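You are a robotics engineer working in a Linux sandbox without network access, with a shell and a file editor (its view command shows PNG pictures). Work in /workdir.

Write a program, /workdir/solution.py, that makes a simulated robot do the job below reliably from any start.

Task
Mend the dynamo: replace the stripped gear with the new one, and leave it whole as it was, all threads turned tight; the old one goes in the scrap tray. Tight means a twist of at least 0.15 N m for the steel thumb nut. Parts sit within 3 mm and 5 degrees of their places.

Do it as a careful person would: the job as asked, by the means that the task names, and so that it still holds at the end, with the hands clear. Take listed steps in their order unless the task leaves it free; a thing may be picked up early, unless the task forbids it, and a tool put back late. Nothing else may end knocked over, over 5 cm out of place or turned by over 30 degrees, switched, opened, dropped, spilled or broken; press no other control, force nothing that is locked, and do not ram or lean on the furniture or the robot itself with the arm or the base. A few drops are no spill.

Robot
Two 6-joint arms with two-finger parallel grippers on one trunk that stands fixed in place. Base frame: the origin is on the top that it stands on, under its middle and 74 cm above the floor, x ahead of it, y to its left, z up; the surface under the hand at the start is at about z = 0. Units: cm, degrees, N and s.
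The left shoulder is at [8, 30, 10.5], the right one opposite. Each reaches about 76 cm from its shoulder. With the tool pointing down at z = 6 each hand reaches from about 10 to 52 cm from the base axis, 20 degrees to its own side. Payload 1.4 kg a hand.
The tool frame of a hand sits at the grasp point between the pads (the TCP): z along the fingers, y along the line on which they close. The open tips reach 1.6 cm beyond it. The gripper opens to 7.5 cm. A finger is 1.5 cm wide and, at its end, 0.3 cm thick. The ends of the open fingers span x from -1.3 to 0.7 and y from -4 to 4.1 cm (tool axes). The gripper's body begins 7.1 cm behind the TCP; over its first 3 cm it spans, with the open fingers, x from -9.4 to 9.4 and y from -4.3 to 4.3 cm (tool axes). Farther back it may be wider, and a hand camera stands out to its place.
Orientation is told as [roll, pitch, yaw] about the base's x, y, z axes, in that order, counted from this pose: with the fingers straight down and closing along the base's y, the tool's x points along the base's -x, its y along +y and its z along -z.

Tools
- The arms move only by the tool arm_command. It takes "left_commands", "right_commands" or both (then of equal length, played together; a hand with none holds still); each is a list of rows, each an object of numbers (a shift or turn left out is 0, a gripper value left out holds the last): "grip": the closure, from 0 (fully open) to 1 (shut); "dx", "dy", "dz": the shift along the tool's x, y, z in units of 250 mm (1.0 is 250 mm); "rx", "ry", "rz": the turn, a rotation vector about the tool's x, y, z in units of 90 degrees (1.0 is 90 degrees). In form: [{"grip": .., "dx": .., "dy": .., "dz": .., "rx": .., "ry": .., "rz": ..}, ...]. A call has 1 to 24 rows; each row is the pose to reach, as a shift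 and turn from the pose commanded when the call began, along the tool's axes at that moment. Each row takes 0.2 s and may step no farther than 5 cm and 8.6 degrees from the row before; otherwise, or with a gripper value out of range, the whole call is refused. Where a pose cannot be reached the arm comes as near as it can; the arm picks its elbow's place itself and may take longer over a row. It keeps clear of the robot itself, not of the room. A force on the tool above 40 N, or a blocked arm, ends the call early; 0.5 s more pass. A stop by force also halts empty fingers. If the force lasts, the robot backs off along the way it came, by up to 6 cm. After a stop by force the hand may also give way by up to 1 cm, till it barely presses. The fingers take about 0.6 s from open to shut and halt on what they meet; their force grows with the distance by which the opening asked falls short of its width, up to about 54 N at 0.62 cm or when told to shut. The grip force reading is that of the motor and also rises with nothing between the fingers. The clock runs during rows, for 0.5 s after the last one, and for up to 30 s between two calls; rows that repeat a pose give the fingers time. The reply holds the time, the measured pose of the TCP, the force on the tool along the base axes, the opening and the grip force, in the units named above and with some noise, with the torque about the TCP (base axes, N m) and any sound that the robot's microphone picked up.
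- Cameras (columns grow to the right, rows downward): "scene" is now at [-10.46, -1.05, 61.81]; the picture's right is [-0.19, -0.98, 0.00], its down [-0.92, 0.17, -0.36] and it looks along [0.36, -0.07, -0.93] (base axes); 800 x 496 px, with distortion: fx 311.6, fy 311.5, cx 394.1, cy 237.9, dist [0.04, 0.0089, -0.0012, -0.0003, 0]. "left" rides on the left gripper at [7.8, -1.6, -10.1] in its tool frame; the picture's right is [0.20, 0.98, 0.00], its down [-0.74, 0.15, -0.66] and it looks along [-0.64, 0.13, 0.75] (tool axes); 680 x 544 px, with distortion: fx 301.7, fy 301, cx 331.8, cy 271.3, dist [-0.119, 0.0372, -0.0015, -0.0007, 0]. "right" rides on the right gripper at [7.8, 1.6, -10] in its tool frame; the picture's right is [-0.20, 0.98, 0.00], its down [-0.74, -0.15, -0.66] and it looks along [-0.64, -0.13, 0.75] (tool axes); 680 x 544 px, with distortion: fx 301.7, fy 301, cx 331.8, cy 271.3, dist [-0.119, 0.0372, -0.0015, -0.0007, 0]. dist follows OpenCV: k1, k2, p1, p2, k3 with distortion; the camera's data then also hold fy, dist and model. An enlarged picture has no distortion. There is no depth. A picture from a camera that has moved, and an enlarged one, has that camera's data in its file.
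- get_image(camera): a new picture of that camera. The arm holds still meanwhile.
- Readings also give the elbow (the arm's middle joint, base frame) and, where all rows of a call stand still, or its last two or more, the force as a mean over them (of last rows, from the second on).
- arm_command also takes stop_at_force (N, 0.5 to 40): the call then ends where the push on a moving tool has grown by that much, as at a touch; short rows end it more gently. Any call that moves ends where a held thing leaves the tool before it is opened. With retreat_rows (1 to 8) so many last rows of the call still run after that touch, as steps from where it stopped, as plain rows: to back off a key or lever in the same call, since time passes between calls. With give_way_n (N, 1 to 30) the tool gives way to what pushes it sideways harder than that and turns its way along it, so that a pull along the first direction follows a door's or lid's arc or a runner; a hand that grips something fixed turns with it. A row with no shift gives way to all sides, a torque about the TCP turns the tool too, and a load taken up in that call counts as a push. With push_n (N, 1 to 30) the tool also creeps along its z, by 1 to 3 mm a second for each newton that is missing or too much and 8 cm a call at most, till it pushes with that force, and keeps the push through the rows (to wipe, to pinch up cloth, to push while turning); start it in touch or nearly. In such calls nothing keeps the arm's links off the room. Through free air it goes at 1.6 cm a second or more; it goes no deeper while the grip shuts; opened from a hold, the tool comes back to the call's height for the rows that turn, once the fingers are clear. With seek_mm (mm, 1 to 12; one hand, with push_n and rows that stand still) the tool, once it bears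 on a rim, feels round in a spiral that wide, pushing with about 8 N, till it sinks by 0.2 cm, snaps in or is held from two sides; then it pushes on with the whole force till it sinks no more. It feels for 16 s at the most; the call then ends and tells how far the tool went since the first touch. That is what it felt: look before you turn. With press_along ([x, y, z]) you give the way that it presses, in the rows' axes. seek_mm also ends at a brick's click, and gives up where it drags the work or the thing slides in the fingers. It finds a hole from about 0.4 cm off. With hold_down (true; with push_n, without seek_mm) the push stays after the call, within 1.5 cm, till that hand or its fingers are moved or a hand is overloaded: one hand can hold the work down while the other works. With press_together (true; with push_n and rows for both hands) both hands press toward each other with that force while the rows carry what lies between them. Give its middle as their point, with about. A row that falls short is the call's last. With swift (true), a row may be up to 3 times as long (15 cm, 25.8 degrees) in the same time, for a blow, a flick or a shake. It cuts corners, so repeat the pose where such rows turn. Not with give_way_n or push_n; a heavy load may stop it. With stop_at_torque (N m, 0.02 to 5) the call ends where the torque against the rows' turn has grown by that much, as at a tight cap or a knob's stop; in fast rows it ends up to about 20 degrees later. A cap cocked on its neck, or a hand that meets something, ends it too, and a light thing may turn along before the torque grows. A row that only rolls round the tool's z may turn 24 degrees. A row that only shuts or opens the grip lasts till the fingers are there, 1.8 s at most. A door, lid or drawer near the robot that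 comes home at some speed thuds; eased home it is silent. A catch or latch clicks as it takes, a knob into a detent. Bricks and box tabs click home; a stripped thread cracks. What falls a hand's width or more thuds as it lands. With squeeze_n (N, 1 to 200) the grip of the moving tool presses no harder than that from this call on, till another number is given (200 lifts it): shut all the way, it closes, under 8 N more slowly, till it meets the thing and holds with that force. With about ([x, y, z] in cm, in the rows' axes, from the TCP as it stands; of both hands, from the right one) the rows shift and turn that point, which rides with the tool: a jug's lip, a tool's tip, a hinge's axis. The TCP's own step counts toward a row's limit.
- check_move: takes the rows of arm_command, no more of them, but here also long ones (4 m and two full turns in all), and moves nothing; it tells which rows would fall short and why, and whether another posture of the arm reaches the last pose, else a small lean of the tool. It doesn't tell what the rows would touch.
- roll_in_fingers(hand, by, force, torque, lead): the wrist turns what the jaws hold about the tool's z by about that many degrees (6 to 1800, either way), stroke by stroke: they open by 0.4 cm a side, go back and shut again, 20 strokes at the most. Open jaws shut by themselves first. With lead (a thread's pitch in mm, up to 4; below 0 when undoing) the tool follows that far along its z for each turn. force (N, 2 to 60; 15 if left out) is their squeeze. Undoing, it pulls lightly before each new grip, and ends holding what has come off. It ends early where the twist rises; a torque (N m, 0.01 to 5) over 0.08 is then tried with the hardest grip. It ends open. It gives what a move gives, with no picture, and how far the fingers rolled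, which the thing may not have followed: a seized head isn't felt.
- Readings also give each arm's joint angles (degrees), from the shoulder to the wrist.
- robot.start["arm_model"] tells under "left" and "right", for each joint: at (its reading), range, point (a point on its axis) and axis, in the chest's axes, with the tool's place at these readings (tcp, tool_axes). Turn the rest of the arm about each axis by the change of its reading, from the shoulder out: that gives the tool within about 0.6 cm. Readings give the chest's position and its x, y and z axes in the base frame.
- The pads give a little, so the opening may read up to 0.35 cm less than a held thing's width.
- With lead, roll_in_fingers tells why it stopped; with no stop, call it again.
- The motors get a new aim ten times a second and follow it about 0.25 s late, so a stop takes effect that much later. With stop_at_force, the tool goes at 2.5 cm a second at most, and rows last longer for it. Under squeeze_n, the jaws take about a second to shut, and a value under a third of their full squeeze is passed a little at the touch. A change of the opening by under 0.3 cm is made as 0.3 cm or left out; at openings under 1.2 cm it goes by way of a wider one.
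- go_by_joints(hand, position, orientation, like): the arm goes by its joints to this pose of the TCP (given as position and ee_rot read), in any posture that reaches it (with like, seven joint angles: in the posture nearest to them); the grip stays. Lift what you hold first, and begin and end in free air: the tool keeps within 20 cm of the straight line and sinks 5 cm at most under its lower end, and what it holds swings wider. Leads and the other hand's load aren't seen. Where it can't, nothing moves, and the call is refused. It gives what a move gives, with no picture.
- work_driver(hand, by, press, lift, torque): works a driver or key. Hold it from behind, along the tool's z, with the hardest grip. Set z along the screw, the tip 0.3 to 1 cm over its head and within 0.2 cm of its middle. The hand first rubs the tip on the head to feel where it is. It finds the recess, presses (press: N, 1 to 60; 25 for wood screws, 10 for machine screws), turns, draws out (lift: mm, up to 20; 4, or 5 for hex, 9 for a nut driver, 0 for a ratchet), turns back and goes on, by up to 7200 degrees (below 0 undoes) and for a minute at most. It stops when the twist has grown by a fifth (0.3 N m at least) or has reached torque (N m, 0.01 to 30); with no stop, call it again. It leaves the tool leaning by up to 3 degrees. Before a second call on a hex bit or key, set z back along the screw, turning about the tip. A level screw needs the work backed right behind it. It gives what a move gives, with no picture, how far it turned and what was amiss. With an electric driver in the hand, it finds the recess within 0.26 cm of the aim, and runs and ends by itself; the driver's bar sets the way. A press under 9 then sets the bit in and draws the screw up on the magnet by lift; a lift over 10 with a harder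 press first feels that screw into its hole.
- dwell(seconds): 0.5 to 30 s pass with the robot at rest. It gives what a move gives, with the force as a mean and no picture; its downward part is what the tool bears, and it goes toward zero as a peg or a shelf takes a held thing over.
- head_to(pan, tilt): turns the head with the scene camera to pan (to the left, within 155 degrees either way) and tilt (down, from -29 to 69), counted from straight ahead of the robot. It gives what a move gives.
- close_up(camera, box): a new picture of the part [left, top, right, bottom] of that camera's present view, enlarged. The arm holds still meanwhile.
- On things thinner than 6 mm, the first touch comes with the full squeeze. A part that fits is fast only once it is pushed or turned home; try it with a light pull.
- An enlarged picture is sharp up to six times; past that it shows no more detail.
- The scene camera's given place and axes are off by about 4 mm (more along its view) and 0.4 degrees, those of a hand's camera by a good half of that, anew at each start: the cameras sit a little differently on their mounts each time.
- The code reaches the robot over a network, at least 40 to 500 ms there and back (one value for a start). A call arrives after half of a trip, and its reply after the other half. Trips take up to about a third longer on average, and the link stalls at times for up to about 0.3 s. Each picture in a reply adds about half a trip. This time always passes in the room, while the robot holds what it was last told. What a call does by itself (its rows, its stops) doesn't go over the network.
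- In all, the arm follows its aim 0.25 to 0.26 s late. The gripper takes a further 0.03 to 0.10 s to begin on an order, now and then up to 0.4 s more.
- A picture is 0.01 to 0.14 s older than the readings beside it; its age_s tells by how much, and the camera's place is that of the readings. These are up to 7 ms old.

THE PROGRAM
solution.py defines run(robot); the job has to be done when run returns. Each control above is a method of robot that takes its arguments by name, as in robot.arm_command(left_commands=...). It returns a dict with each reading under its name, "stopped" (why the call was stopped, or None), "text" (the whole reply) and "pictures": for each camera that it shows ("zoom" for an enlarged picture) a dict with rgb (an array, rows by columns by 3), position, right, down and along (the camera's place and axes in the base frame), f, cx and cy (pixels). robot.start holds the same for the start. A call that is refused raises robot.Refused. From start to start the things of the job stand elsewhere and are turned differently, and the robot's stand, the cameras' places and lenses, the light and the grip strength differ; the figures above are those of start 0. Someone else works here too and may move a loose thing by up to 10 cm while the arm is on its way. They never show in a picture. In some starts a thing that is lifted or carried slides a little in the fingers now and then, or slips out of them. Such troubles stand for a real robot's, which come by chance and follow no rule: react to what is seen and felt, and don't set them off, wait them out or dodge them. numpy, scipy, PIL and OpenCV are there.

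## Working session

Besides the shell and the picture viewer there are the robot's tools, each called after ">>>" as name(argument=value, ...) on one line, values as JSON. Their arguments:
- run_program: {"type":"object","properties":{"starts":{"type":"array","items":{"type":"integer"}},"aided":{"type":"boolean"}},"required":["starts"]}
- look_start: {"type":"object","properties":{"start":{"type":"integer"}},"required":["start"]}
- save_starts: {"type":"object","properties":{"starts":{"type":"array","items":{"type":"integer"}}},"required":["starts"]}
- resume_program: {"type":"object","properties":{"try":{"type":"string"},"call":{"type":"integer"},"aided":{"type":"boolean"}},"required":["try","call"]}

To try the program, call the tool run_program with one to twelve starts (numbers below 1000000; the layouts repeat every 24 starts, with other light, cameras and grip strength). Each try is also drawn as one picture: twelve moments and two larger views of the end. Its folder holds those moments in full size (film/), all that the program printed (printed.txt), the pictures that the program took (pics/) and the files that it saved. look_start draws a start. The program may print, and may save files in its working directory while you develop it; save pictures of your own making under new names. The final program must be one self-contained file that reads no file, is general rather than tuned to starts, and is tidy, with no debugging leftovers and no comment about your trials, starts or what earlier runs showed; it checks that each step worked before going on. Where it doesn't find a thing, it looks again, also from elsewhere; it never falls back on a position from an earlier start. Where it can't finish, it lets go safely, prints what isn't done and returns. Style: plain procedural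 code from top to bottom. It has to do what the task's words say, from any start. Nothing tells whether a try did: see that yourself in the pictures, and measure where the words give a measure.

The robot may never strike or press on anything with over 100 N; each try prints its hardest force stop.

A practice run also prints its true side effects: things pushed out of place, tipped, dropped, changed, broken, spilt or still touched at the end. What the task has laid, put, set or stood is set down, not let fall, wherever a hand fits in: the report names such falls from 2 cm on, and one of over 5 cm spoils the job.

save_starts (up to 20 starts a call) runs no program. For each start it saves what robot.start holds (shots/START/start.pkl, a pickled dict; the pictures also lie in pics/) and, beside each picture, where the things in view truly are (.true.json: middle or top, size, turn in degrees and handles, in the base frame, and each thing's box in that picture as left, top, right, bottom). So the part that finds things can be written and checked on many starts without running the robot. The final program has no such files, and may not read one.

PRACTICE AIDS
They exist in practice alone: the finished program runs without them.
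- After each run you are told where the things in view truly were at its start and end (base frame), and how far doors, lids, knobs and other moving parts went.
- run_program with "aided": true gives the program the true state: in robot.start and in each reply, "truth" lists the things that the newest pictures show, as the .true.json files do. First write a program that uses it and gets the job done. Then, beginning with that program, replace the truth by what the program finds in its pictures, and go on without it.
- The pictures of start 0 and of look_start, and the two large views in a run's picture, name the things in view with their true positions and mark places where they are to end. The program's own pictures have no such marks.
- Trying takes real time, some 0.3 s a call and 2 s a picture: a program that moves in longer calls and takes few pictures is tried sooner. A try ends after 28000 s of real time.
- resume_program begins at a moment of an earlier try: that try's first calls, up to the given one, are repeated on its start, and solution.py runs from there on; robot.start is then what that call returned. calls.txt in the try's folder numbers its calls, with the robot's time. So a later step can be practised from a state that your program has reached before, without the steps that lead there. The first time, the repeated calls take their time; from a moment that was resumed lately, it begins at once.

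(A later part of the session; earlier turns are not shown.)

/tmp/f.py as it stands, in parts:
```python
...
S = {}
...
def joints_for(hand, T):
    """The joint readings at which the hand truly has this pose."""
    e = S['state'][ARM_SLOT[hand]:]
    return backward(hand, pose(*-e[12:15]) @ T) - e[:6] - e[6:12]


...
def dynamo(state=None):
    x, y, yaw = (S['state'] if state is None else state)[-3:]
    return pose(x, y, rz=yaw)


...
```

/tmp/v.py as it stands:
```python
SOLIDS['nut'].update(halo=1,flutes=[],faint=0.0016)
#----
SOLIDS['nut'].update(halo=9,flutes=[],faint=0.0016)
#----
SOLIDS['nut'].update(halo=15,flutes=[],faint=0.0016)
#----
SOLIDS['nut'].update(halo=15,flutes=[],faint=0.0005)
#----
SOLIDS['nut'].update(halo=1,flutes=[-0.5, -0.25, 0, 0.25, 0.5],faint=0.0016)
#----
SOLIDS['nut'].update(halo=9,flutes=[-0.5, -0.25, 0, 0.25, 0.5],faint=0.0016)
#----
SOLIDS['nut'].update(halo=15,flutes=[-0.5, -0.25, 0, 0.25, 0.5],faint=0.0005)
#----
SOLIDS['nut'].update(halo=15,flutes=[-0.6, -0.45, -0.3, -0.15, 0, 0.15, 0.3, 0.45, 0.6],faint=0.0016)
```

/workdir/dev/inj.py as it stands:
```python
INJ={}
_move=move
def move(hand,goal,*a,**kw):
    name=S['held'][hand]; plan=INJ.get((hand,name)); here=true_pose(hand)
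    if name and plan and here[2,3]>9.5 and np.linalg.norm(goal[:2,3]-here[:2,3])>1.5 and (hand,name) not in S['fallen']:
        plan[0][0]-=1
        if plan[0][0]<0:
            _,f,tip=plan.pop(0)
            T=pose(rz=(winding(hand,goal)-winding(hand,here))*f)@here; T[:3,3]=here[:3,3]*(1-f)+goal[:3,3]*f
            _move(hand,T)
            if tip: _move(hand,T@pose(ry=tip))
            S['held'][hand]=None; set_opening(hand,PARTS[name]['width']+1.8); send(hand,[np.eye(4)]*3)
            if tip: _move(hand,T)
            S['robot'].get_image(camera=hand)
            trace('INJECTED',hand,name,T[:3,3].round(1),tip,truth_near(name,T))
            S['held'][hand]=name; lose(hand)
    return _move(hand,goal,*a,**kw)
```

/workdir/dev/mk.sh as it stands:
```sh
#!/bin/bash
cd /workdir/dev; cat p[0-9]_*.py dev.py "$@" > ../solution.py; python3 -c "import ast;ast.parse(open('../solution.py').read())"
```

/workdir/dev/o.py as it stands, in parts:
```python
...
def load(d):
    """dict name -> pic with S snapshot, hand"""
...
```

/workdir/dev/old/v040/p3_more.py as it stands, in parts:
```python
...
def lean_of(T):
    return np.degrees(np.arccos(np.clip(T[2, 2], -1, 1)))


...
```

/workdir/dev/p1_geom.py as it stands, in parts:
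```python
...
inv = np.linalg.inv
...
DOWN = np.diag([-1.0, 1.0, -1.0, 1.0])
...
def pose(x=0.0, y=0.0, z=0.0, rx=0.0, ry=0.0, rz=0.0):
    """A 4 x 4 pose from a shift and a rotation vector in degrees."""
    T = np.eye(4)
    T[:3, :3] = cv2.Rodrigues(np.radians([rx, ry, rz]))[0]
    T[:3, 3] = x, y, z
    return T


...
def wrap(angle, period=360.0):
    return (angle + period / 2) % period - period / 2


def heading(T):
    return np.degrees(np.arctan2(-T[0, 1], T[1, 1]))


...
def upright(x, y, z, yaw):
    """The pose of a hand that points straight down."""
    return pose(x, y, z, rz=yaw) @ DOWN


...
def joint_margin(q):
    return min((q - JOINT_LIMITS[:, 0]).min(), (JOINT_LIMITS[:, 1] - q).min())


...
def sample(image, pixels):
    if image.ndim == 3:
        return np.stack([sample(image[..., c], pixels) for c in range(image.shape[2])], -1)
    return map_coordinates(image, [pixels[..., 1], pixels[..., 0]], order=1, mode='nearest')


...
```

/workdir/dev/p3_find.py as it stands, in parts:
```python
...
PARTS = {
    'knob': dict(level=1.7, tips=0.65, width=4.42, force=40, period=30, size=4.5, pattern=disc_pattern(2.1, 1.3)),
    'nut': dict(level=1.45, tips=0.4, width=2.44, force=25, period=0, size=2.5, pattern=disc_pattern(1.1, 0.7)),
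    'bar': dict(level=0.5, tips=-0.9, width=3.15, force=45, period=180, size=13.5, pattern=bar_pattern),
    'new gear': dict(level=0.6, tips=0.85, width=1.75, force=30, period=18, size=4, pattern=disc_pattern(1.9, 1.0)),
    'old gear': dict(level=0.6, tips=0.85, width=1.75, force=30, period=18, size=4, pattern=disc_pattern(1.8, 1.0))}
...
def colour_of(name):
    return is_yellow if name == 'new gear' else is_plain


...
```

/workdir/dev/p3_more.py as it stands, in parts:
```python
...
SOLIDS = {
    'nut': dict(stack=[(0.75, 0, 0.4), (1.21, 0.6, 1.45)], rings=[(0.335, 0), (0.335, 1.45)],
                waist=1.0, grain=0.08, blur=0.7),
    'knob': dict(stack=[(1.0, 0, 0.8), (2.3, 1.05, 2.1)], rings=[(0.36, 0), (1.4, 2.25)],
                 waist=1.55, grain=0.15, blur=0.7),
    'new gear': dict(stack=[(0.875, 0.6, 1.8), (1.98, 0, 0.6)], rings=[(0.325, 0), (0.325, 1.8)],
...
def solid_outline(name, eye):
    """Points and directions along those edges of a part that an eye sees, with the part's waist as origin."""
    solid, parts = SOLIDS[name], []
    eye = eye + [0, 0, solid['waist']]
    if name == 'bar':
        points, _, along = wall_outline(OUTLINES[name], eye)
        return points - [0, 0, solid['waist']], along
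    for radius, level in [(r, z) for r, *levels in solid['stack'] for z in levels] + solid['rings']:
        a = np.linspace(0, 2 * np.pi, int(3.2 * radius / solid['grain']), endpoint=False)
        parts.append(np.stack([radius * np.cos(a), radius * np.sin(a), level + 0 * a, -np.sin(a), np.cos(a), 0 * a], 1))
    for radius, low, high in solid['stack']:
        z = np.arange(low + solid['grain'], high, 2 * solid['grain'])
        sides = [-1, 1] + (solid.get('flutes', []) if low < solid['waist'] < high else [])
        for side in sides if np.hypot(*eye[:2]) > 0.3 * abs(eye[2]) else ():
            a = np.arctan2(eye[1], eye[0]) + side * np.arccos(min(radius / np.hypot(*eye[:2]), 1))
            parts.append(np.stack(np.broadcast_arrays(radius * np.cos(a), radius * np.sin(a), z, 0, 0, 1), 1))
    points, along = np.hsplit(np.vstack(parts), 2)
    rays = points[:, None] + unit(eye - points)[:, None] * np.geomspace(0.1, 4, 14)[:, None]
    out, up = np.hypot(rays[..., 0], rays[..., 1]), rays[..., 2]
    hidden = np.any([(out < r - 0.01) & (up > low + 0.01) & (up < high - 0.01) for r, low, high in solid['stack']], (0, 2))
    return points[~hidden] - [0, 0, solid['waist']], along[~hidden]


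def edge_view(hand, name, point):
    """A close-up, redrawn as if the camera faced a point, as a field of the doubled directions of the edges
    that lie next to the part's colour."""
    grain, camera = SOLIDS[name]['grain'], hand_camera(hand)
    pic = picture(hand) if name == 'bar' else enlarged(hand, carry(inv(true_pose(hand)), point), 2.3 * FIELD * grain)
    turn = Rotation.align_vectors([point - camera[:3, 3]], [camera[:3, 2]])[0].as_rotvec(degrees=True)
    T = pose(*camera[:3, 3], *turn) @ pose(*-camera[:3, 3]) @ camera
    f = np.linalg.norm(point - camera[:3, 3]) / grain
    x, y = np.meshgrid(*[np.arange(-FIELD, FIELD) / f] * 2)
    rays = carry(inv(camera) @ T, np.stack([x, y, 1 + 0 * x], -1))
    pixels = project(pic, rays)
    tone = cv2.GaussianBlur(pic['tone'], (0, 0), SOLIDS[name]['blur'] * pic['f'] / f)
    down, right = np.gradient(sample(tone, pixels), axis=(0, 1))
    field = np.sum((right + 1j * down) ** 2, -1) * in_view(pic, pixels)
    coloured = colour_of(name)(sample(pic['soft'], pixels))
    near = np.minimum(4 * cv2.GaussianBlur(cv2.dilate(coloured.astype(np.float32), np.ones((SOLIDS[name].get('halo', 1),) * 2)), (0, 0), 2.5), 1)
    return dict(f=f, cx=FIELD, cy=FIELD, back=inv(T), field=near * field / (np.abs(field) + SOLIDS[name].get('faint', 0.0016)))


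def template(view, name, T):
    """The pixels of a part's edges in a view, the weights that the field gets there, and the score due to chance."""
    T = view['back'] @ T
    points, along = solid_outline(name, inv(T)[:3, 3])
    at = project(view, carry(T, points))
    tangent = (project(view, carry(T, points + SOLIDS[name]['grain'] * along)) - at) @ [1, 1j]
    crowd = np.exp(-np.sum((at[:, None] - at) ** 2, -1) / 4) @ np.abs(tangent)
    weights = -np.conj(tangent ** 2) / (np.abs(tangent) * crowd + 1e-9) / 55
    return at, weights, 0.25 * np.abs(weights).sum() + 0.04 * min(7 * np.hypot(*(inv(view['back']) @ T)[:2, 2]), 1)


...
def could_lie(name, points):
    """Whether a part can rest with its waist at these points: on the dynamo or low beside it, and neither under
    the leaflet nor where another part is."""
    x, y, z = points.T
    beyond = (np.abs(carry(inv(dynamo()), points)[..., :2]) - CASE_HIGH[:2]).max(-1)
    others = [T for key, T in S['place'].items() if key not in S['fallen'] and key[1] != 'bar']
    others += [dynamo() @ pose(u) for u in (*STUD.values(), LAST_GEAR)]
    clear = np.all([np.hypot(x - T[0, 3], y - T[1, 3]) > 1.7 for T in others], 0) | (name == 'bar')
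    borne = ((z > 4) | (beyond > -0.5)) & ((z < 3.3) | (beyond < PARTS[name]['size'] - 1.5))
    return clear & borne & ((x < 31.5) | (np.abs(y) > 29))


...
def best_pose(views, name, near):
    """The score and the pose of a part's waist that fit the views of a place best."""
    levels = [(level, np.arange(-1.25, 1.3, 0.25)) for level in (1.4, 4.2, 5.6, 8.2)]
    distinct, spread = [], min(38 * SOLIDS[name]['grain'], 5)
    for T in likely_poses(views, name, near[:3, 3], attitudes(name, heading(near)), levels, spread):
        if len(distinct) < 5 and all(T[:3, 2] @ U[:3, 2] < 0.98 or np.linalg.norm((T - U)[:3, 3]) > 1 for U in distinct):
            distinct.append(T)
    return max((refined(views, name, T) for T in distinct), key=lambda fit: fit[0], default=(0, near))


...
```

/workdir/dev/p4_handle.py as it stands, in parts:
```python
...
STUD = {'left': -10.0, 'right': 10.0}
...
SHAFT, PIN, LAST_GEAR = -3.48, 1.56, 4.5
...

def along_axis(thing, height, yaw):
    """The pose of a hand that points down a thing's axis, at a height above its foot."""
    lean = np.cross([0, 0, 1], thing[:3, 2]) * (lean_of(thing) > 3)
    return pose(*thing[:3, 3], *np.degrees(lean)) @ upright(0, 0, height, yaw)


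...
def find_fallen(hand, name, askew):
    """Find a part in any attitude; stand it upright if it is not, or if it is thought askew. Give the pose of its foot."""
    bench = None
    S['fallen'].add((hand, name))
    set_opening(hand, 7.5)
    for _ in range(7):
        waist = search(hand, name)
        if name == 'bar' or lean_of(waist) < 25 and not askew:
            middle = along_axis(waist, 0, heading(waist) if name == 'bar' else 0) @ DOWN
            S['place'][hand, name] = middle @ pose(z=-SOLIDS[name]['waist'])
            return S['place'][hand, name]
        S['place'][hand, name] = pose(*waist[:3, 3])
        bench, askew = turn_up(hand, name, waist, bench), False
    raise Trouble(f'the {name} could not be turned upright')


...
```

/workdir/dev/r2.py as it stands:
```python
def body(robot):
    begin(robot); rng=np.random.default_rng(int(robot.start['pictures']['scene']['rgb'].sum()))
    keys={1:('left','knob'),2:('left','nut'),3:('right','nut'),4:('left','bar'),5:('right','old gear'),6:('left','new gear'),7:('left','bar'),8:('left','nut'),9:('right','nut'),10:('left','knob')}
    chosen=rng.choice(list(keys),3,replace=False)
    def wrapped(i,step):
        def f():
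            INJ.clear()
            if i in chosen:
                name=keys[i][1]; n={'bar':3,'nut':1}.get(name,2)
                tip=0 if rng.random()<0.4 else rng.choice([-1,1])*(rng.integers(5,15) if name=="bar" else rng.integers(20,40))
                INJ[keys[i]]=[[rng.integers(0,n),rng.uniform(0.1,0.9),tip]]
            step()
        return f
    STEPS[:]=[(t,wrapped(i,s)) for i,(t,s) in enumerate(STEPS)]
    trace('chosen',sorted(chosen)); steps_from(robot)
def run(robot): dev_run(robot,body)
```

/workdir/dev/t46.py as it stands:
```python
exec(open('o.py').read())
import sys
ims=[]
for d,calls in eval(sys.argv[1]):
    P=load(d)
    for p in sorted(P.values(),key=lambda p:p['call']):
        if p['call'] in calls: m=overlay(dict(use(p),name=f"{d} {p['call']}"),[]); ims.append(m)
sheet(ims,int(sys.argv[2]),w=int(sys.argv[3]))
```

```bash
cd /workdir/dev; tail -22 ../runs/047_start7/trace.txt | cut -c1-160; python3 - <<'E'
V=[]
for halo,fl,faint in ((11,[-.5,-.25,0,.25,.5],0.0005),(11,[-.5,-.25,0,.25,.5],0.001)):
    V.append(f"SOLIDS['nut'].update(halo={halo},flutes={fl},faint={faint},stack=[(0.73,0,0.5),(1.24,0.5,1.47)],rings=[(0.335,0),(0.335,1.47)])\n")
open('/tmp/v.py','w').write('#----\n'.join(V))
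E
python3 - <<'E'
exec(open('/workdir/dev/o.py').read())
L=pickle.load(open('/workdir/runs/047_start7/log.pkl','rb'))
print(L[494][0],L[494][2].get('text'))
d=pickle.load(open('/workdir/runs/047_start7/insp_493.pkl','rb')); print(d['waist'])
E
(time python3 t54.py /tmp/v.py full) > /tmp/full.txt 2>&1 &
```

```text
    try: step()
         ~~~~^^
  File "solution.py", line 1963, in f
    step()
    ~~~~^^
  File "solution.py", line 1809, in new_gear_in
    install('left', 'new gear', put_gear_on)
    ~~~~~~~^^^^^^^^^^^^^^^^^^^^^^^^^^^^^^^^^
  File "solution.py", line 1753, in install
    put_on(hand, name, get_hold(hand, name, level))
                       ~~~~~~~~^^^^^^^^^^^^^^^^^^^
  File "solution.py", line 1563, in get_hold
    return pick(hand, name)
  File "solution.py", line 1340, in pick
    grasp = grasp_pose(hand, name, near, tried)
  File "solution.py", line 1163, in grasp_pose
    return best_grasp(hand, name, [along_axis(thing, PARTS[name]['tips'] + TIP, yaw) for yaw in yaws])
  File "solution.py", line 1129, in best_grasp
    raise Trouble(f'the {name} is out of reach')
<run_path>.Trouble: the new gear is out of reach

[494 796s w899] FAILED 6 fitting the new gear the new gear is out of reach
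arm_command time: 795.7
left_position: [18.15, 4.29, 13.01]
left_ee_rot: [0.9, 3.6, 41.6]
left_force: [1.5, -2.2, 1.0]
left_mean force: [1.83, -2.32, 1.1]
left_torque: [0.0, -0.04, -0.04]
left_grip_width: 3.59
left_finger_force: 0.0
left_joint angles: [53.7, 1.1, 0.0, 103.0, 76.5, 86.3, 95.3]
left_elbow: [7.5, 28.02, 36.9]
right_position: [20.69, -29.45, 12.95]
right_ee_rot: [-1.9, 0.6, -0.9]
right_force: [0.0, 0.4, 0.9]
right_mean force: [0.29, 0.05, 0.06]
right_torque: [0.0, -0.03, -0.03]
right_grip_width: 3.59
right_finger_force: 0.2
right_joint angles: [3.1, -17.2, 0.0, 118.3, 79.6, 91.9, 4.0]
right_elbow: [0.2, -30.3, 35.71]
left joints allow a turn about the tool's z of: [230.0, -20.0]
chest position: [0.01, 0.02, 10.5]
chest axes: [[1.0, 0.0, 0.0], [0.0, 1.0, 0.0], [0.0, 0.0, 1.0]]
head pan, tilt: [3.0, 63.3]
[[ 0.091  0.961  0.26  20.367]
 [-0.927  0.177 -0.332  0.299]
 [-0.365 -0.211  0.907  5.15 ]
 [ 0.     0.     0.     1.   ]]
```

```bash
cd /workdir/runs; for d in */; do if ! grep -q "INJ" $d/solution.py 2>/dev/null; then n=$(wc -l < $d/calls.txt); if [ $n -gt 150 ]; then echo "$d $n $(grep -h 'slipped\|FAILED\|ALL DONE\|Stopped\|mended\|missed' $d/printed.txt | tr '\n' ';' | cut -c1-150)"; fi; fi; done | awk '{print}' | grep -c . ; for d in */; do if ! grep -q "INJ" $d/solution.py 2>/dev/null; then grep -H 'slipped\|missed' $d/printed.txt; fi; done
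```

```text
81
026_start2//printed.txt:the bar has slipped out of the left hand
026_start5//printed.txt:the right hand has missed its nut
027_start15//printed.txt:the bar has slipped out of the left hand
027_start15//printed.txt:the bar has slipped out of the left hand
027_start24//printed.txt:the bar has slipped out of the left hand
027_start28//printed.txt:the nut has slipped out of the left hand
029_start0//printed.txt:the bar has slipped out of the left hand
033_start41//printed.txt:slipped
034_start36//printed.txt:slipped
037_start35//printed.txt:slipped
038_start42//printed.txt:slipped
039_start57//printed.txt:the bar has slipped out of the left hand
039_start62//printed.txt:the bar has slipped out of the left hand
041_start62//printed.txt:CRASH Slipped('the bar has slipped out of the left hand')
```

```bash
sleep 420; cat /tmp/full.txt
```

```text
(no output)
```

```bash
for i in $(seq 55); do if grep -q real /tmp/full.txt; then break; fi; sleep 10; done; cat /tmp/full.txt
```

```text
variant 0
   side 0.22 0.21 0.2 0.2 0.19 0.18 0.18 0.17 0.16 0.16 0.12* 0.06
   flat 0.47 0.43 0.4 0.4 0.39 0.39 0.38 0.38 0.38 0.36 0.16 0.14 0.11 0.01* -0.02*
   neg 0.29 0.27 0.11 0.11 0.09 0.06 0.06 0.03 0.03 0.03 0.02 0.02 0.02 0.02 0.02 0.01 0.01 0.01 0.01 0.01 0.01 0.0
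variant 1
   side 0.21 0.2 0.19 0.19 0.17 0.17 0.17 0.15 0.15* 0.14 0.11 0.05
   flat 0.45 0.41 0.39 0.39 0.38 0.38 0.37 0.36 0.36 0.35 0.15 0.13 0.1 0.0* -0.03*
   neg 0.28 0.26 0.08 0.08 0.08 0.06 0.05 0.02 0.02 0.01 0.01 0.01 0.01 0.01 -0.0 -0.0 0.0 0.0 -0.0 -0.0 -0.01 -0.01

real	7m57.996s
user	15m36.521s
sys	0m0.586s
```

```bash
cd /workdir/dev; python3 - <<'E'
import pickle
R=pickle.load(open('/tmp/R.pkl','rb'))
for r in R:
    s,ok,l=r[2][0]
    if (r[1]=='neg' and s>0.05) or (r[1]!='neg' and (not ok or s<0.15)) or (r[1]=='side' and not r[2][1][1]): print(r[0],r[1],[(float(a),b,c) for a,b,c in r[2]])
E
```

```text
035_start49 354 neg [(0.09, False, 163), (0.08, False, 163)]
035_start49 387 neg [(0.06, False, 180), (0.05, False, 180)]
035_start50 299 neg [(0.06, False, 157), (0.06, False, 158)]
038_start42 269 side [(0.12, False, 155), (0.11, True, 90)]
047_start13 221 neg [(0.11, False, 159), (0.08, False, 159)]
047_start13 243 side [(0.06, True, 87), (0.05, True, 87)]
047_start3 233 neg [(0.27, False, 1), (0.26, False, 1)]
047_start3 282 neg [(0.29, False, 0), (0.28, False, 0)]
047_start3 304 neg [(0.11, False, 90), (0.08, False, 90)]
047_start7 213 side [(0.17, True, 87), (0.15, False, 0)]
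035_start49 343 flat [(0.01, False, 0), (0.0, False, 0)]
035_start50 277 flat [(-0.02, False, 0), (-0.03, False, 0)]
040_start67 598 flat [(0.11, True, 0), (0.1, True, 0)]
040_start67 617 flat [(0.14, True, 1), (0.13, True, 0)]
```

```bash
cd /workdir/dev; python3 - <<'E'
exec(open('o.py').read())
L=pickle.load(open('/workdir/runs/047_start3/log.pkl','rb'))
for i in (60,80,180,233,282,304,330):
    for j in range(i,i+8):
        e=L[j][2]
        if e.get('S'):
            print(j,{k:v[:3,3].round(1) for k,v in e['S']['place'].items()},e['S']['fallen'],[(t['centre'],t['tilt']) for t in e.get('truth',[]) if t['name']=='hand knob']); break
E
python3 t46.py "[('047_start3',(227,230,233,276,279,282))]" 3 420
```

```text
63 {('left', 'new gear'): array([20.6, 31.3,  0.3]), ('left', 'knob'): array([21.5, 53. ,  0. ])} set() [([22.3, 52.8, 1.1], 0)]
81 {('left', 'new gear'): array([20.6, 31.3,  0.3]), ('left', 'knob'): array([21.5, 53. ,  0. ])} set() [([22.3, 52.8, 1.1], 0)]
180 {('left', 'new gear'): array([20.6, 31.3,  0.3]), ('left', 'knob'): array([21.5, 53. ,  0. ]), ('left', 'nut'): array([26., 44.,  0.])} {('left', 'nut')} [([22.3, 52.8, 1.1], 0)]
233 {('left', 'new gear'): array([20.6, 31.3,  0.3]), ('left', 'knob'): array([21.5, 53. ,  0. ]), ('left', 'nut'): array([26., 44.,  0.])} {('left', 'nut')} [([22.3, 52.8, 1.1], 0)]
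282 {('left', 'new gear'): array([20.6, 31.3,  0.3]), ('left', 'knob'): array([21.5, 53. ,  0. ]), ('left', 'nut'): array([23. , 52.6,  2. ])} {('left', 'nut')} [([22.3, 52.8, 1.1], 0)]
304 {('left', 'new gear'): array([20.6, 31.3,  0.3]), ('left', 'knob'): array([21.5, 53. ,  0. ]), ('left', 'nut'): array([22.9, 52.8,  0. ])} {('left', 'nut')} [([22.8, 52.3, 2.2], 90)]
330 {('left', 'new gear'): array([20.6, 31.3,  0.3]), ('left', 'knob'): array([21.5, 53. ,  0. ]), ('left', 'nut'): array([22.9, 52.8,  0. ])} {('left', 'nut')} [([22.8, 52.3, 2.2], 90)]
```

View /tmp/a.png

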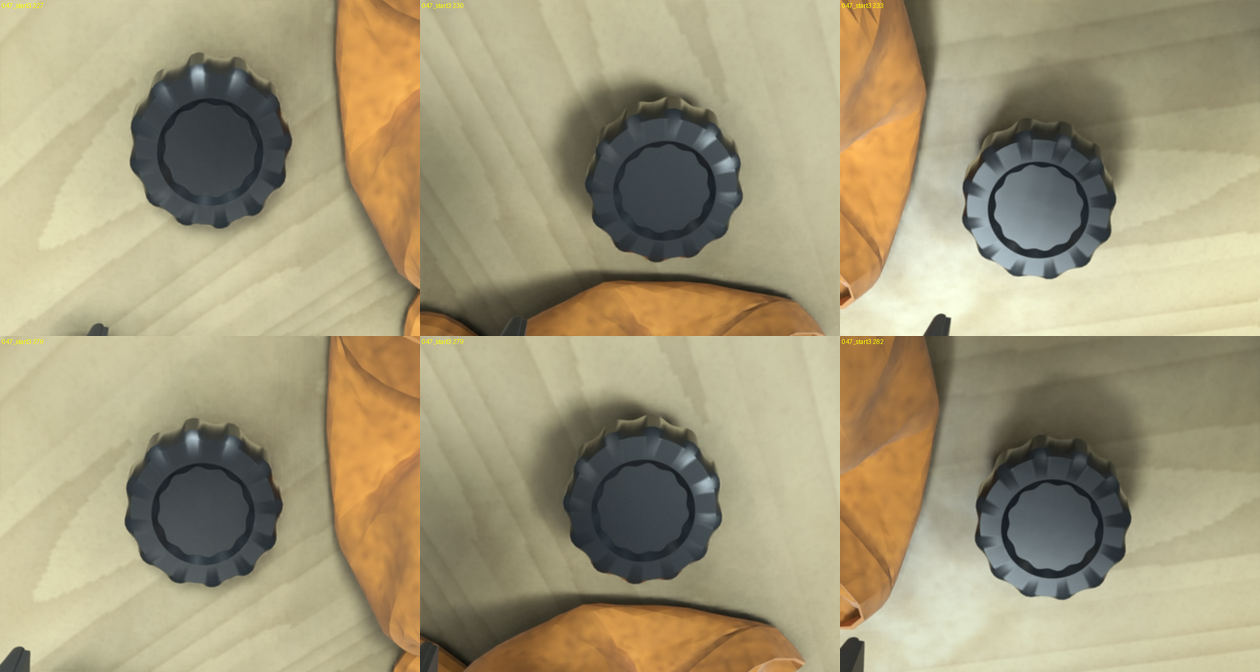

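```bash
cd /workdir/dev; python3 - <<'E'
s=open('p3_more.py').read()
def rep(a,b):
    global s
    assert a in s,a
    s=s.replace(a,b)
rep("""dict(stack=[(0.75, 0, 0.4), (1.21, 0.6, 1.45)], rings=[(0.335, 0), (0.335, 1.45)],""","""dict(stack=[(0.73, 0, 0.5), (1.24, 0.5, 1.47)], rings=[(0.335, 0), (0.335, 1.47)],""")
rep("""        sides = [-1, 1] + (solid.get('flutes', []) if low < solid['waist'] < high else [])
        for side in sides if""","""        flutes = [-0.5, -0.25, 0, 0.25, 0.5] if name == 'nut' and low < solid['waist'] < high else []
        for side in [-1, 1] + flutes if""")
rep("""    coloured = colour_of(name)(sample(pic['soft'], pixels))
    near = np.minimum(4 * cv2.GaussianBlur(cv2.dilate(coloured.astype(np.float32), np.ones((SOLIDS[name].get('halo', 1),) * 2)), (0, 0), 2.5), 1)
""","""    halo, faint = (11, 0.0007) if name == 'nut' else (1, 0.0016)
    coloured = cv2.dilate(np.float32(colour_of(name)(sample(pic['soft'], pixels))), np.ones((halo, halo)))
    near = np.minimum(4 * cv2.GaussianBlur(coloured, (0, 0), 2.5), 1)
""")
rep("SOLIDS[name].get('faint', 0.0016)","faint")
rep("""    that lie next to the part's colour.\"\"\"""","""    that lie next to the part's colour. A nut mirrors what is round it, so its edges are fainter and farther out.\"\"\"""")
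rep("""    others = [T for key, T in S['place'].items() if key not in S['fallen'] and key[1] != 'bar']
    others += [dynamo() @ pose(u) for u in (*STUD.values(), LAST_GEAR)]
    clear = np.all([np.hypot(x - T[0, 3], y - T[1, 3]) > 1.7 for T in others], 0) | (name == 'bar')
""","""    others = [(T, PARTS[key[1]]['size']) for key, T in S['place'].items() if key not in S['fallen'] and key[1] != 'bar']
    others += [(dynamo() @ pose(u), 2.4) for u in (*STUD.values(), LAST_GEAR)]
    clear = np.all([np.hypot(x - T[0, 3], y - T[1, 3]) > size / 2 + 0.5 for T, size in others], 0) | (name == 'bar')
""")
rep("if len(distinct) < 5 and","if len(distinct) < 8 and")
open('p3_more.py','w').write(s)
s=open('p4_handle.py').read()
rep('''def along_axis(thing, height, yaw):
    """The pose of a hand that points down a thing's axis, at a height above its foot."""
    lean = np.cross([0, 0, 1], thing[:3, 2]) * (lean_of(thing) > 3)
    return pose(*thing[:3, 3], *np.degrees(lean)) @ upright(0, 0, height, yaw)
''','''def along_axis(thing, height, yaw):
    """The pose of a hand that points down a thing's axis, at a height above its foot."""
    lean = np.cross([0, 0, 1], thing[:3, 2]) * (lean_of(thing) > 3)
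    return pose(*thing[:3, 3], *np.degrees(lean)) @ upright(0, 0, height, yaw)
''')
rep('''        if name == 'bar' or lean_of(waist) < 25 and not askew:
            middle = along_axis(waist, 0, heading(waist) if name == 'bar' else 0) @ DOWN
            S['place'][hand, name] = middle @ pose(z=-SOLIDS[name]['waist'])
            return S['place'][hand, name]
''','''        foot = along_axis(waist, 0, heading(waist) if name == 'bar' else 0) @ DOWN @ pose(z=-SOLIDS[name]['waist'])
        steep = all(joint_margin(joints_for(hand, along_axis(foot, 2, yaw))) < 1 for yaw in (0, 90, 180, 270))
        if name == 'bar' or lean_of(waist) < 25 and not askew and not steep:
            S['place'][hand, name] = foot
            return foot
''')
open('p4_handle.py','w').write(s)
E
echo "pass" > /tmp/v.py; sed -i "s/^sel=.*/sel=[o for o in C if kind(o)=='side' or o['id'] in ('047_start3 233','047_start3 282','047_start3 304','047_start13 221','047_start7 137','047_start7 158','035_start48 420','040_start67 598')]/" t54.py; time python3 t54.py /tmp/v.py full
```

```text
variant 0
   side 0.22 0.2 0.19 0.19 0.18 0.18 0.18 0.16 0.16* 0.15 0.1* 0.06
   flat 0.44 0.44 0.32 0.1
   neg 0.1 0.0 -0.04 -0.07
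real	1m27.245s
user	2m52.647s
sys	0m0.195s
```

```bash
cd /workdir/dev; python3 - <<'E'
s=open('p3_more.py').read()
def rep(a,b):
    global s
    assert a in s,a
    s=s.replace(a,b)
rep("""    T = view['back'] @ T
    points, along = solid_outline(name, inv(T)[:3, 3])""","""    unsteady = min(abs(wrap(lean_of(T), 90 if name == 'nut' else 180)) / 8, 1)
    T = view['back'] @ T
    points, along = solid_outline(name, inv(T)[:3, 3])""")
rep("0.04 * min(7 * np.hypot(*(inv(view['back']) @ T)[:2, 2]), 1)","0.04 * unsteady")
open('p3_more.py','w').write(s)
E
sed -i "s/^sel=.*/sel=[o for o in C if kind(o)=='side' or kind(o)=='neg' and o['score']>0.015 or o['id'] in ('047_start7 137','047_start7 158','035_start48 420','040_start67 598')]/" t54.py; time python3 t54.py /tmp/v.py full;  python3 - <<'E'
import pickle
R=pickle.load(open('/tmp/R.pkl','rb'))
for r in R:
    s,ok,l=r[2][0]
    if (r[1]=='neg' and s>0.05) or (r[1]!='neg' and (not ok or s<0.15)): print(r[0],r[1],[(float(a),b,c) for a,b,c in r[2]])
E
```

```text
variant 0
   side 0.26 0.24 0.23 0.23 0.22 0.21 0.2 0.2 0.2 0.19 0.16 0.09
   flat 0.44 0.44 0.32 0.1
   neg 0.1 0.08 0.06 0.05 0.03 0.03 0.02 0.01 0.0 0.0 -0.0 -0.01 -0.01 -0.01 -0.04 -0.05 -0.05 -0.06 -0.07 -0.1
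035_start49 354 neg [(0.08, False, 163)]
035_start50 299 neg [(0.06, False, 156)]
040_start67 598 flat [(0.1, True, 0)]
047_start13 221 neg [(0.1, False, 159)]
047_start13 243 side [(0.09, True, 90)]
real	2m45.819s
user	5m27.861s
sys	0m0.306s
```

```bash
cd /workdir/dev; python3 final.py /tmp/clean.py; ./mk.sh inj.py r2.py
```

```text
unused top ['run']
1832 lines; longest 124 ; over 130: []
```

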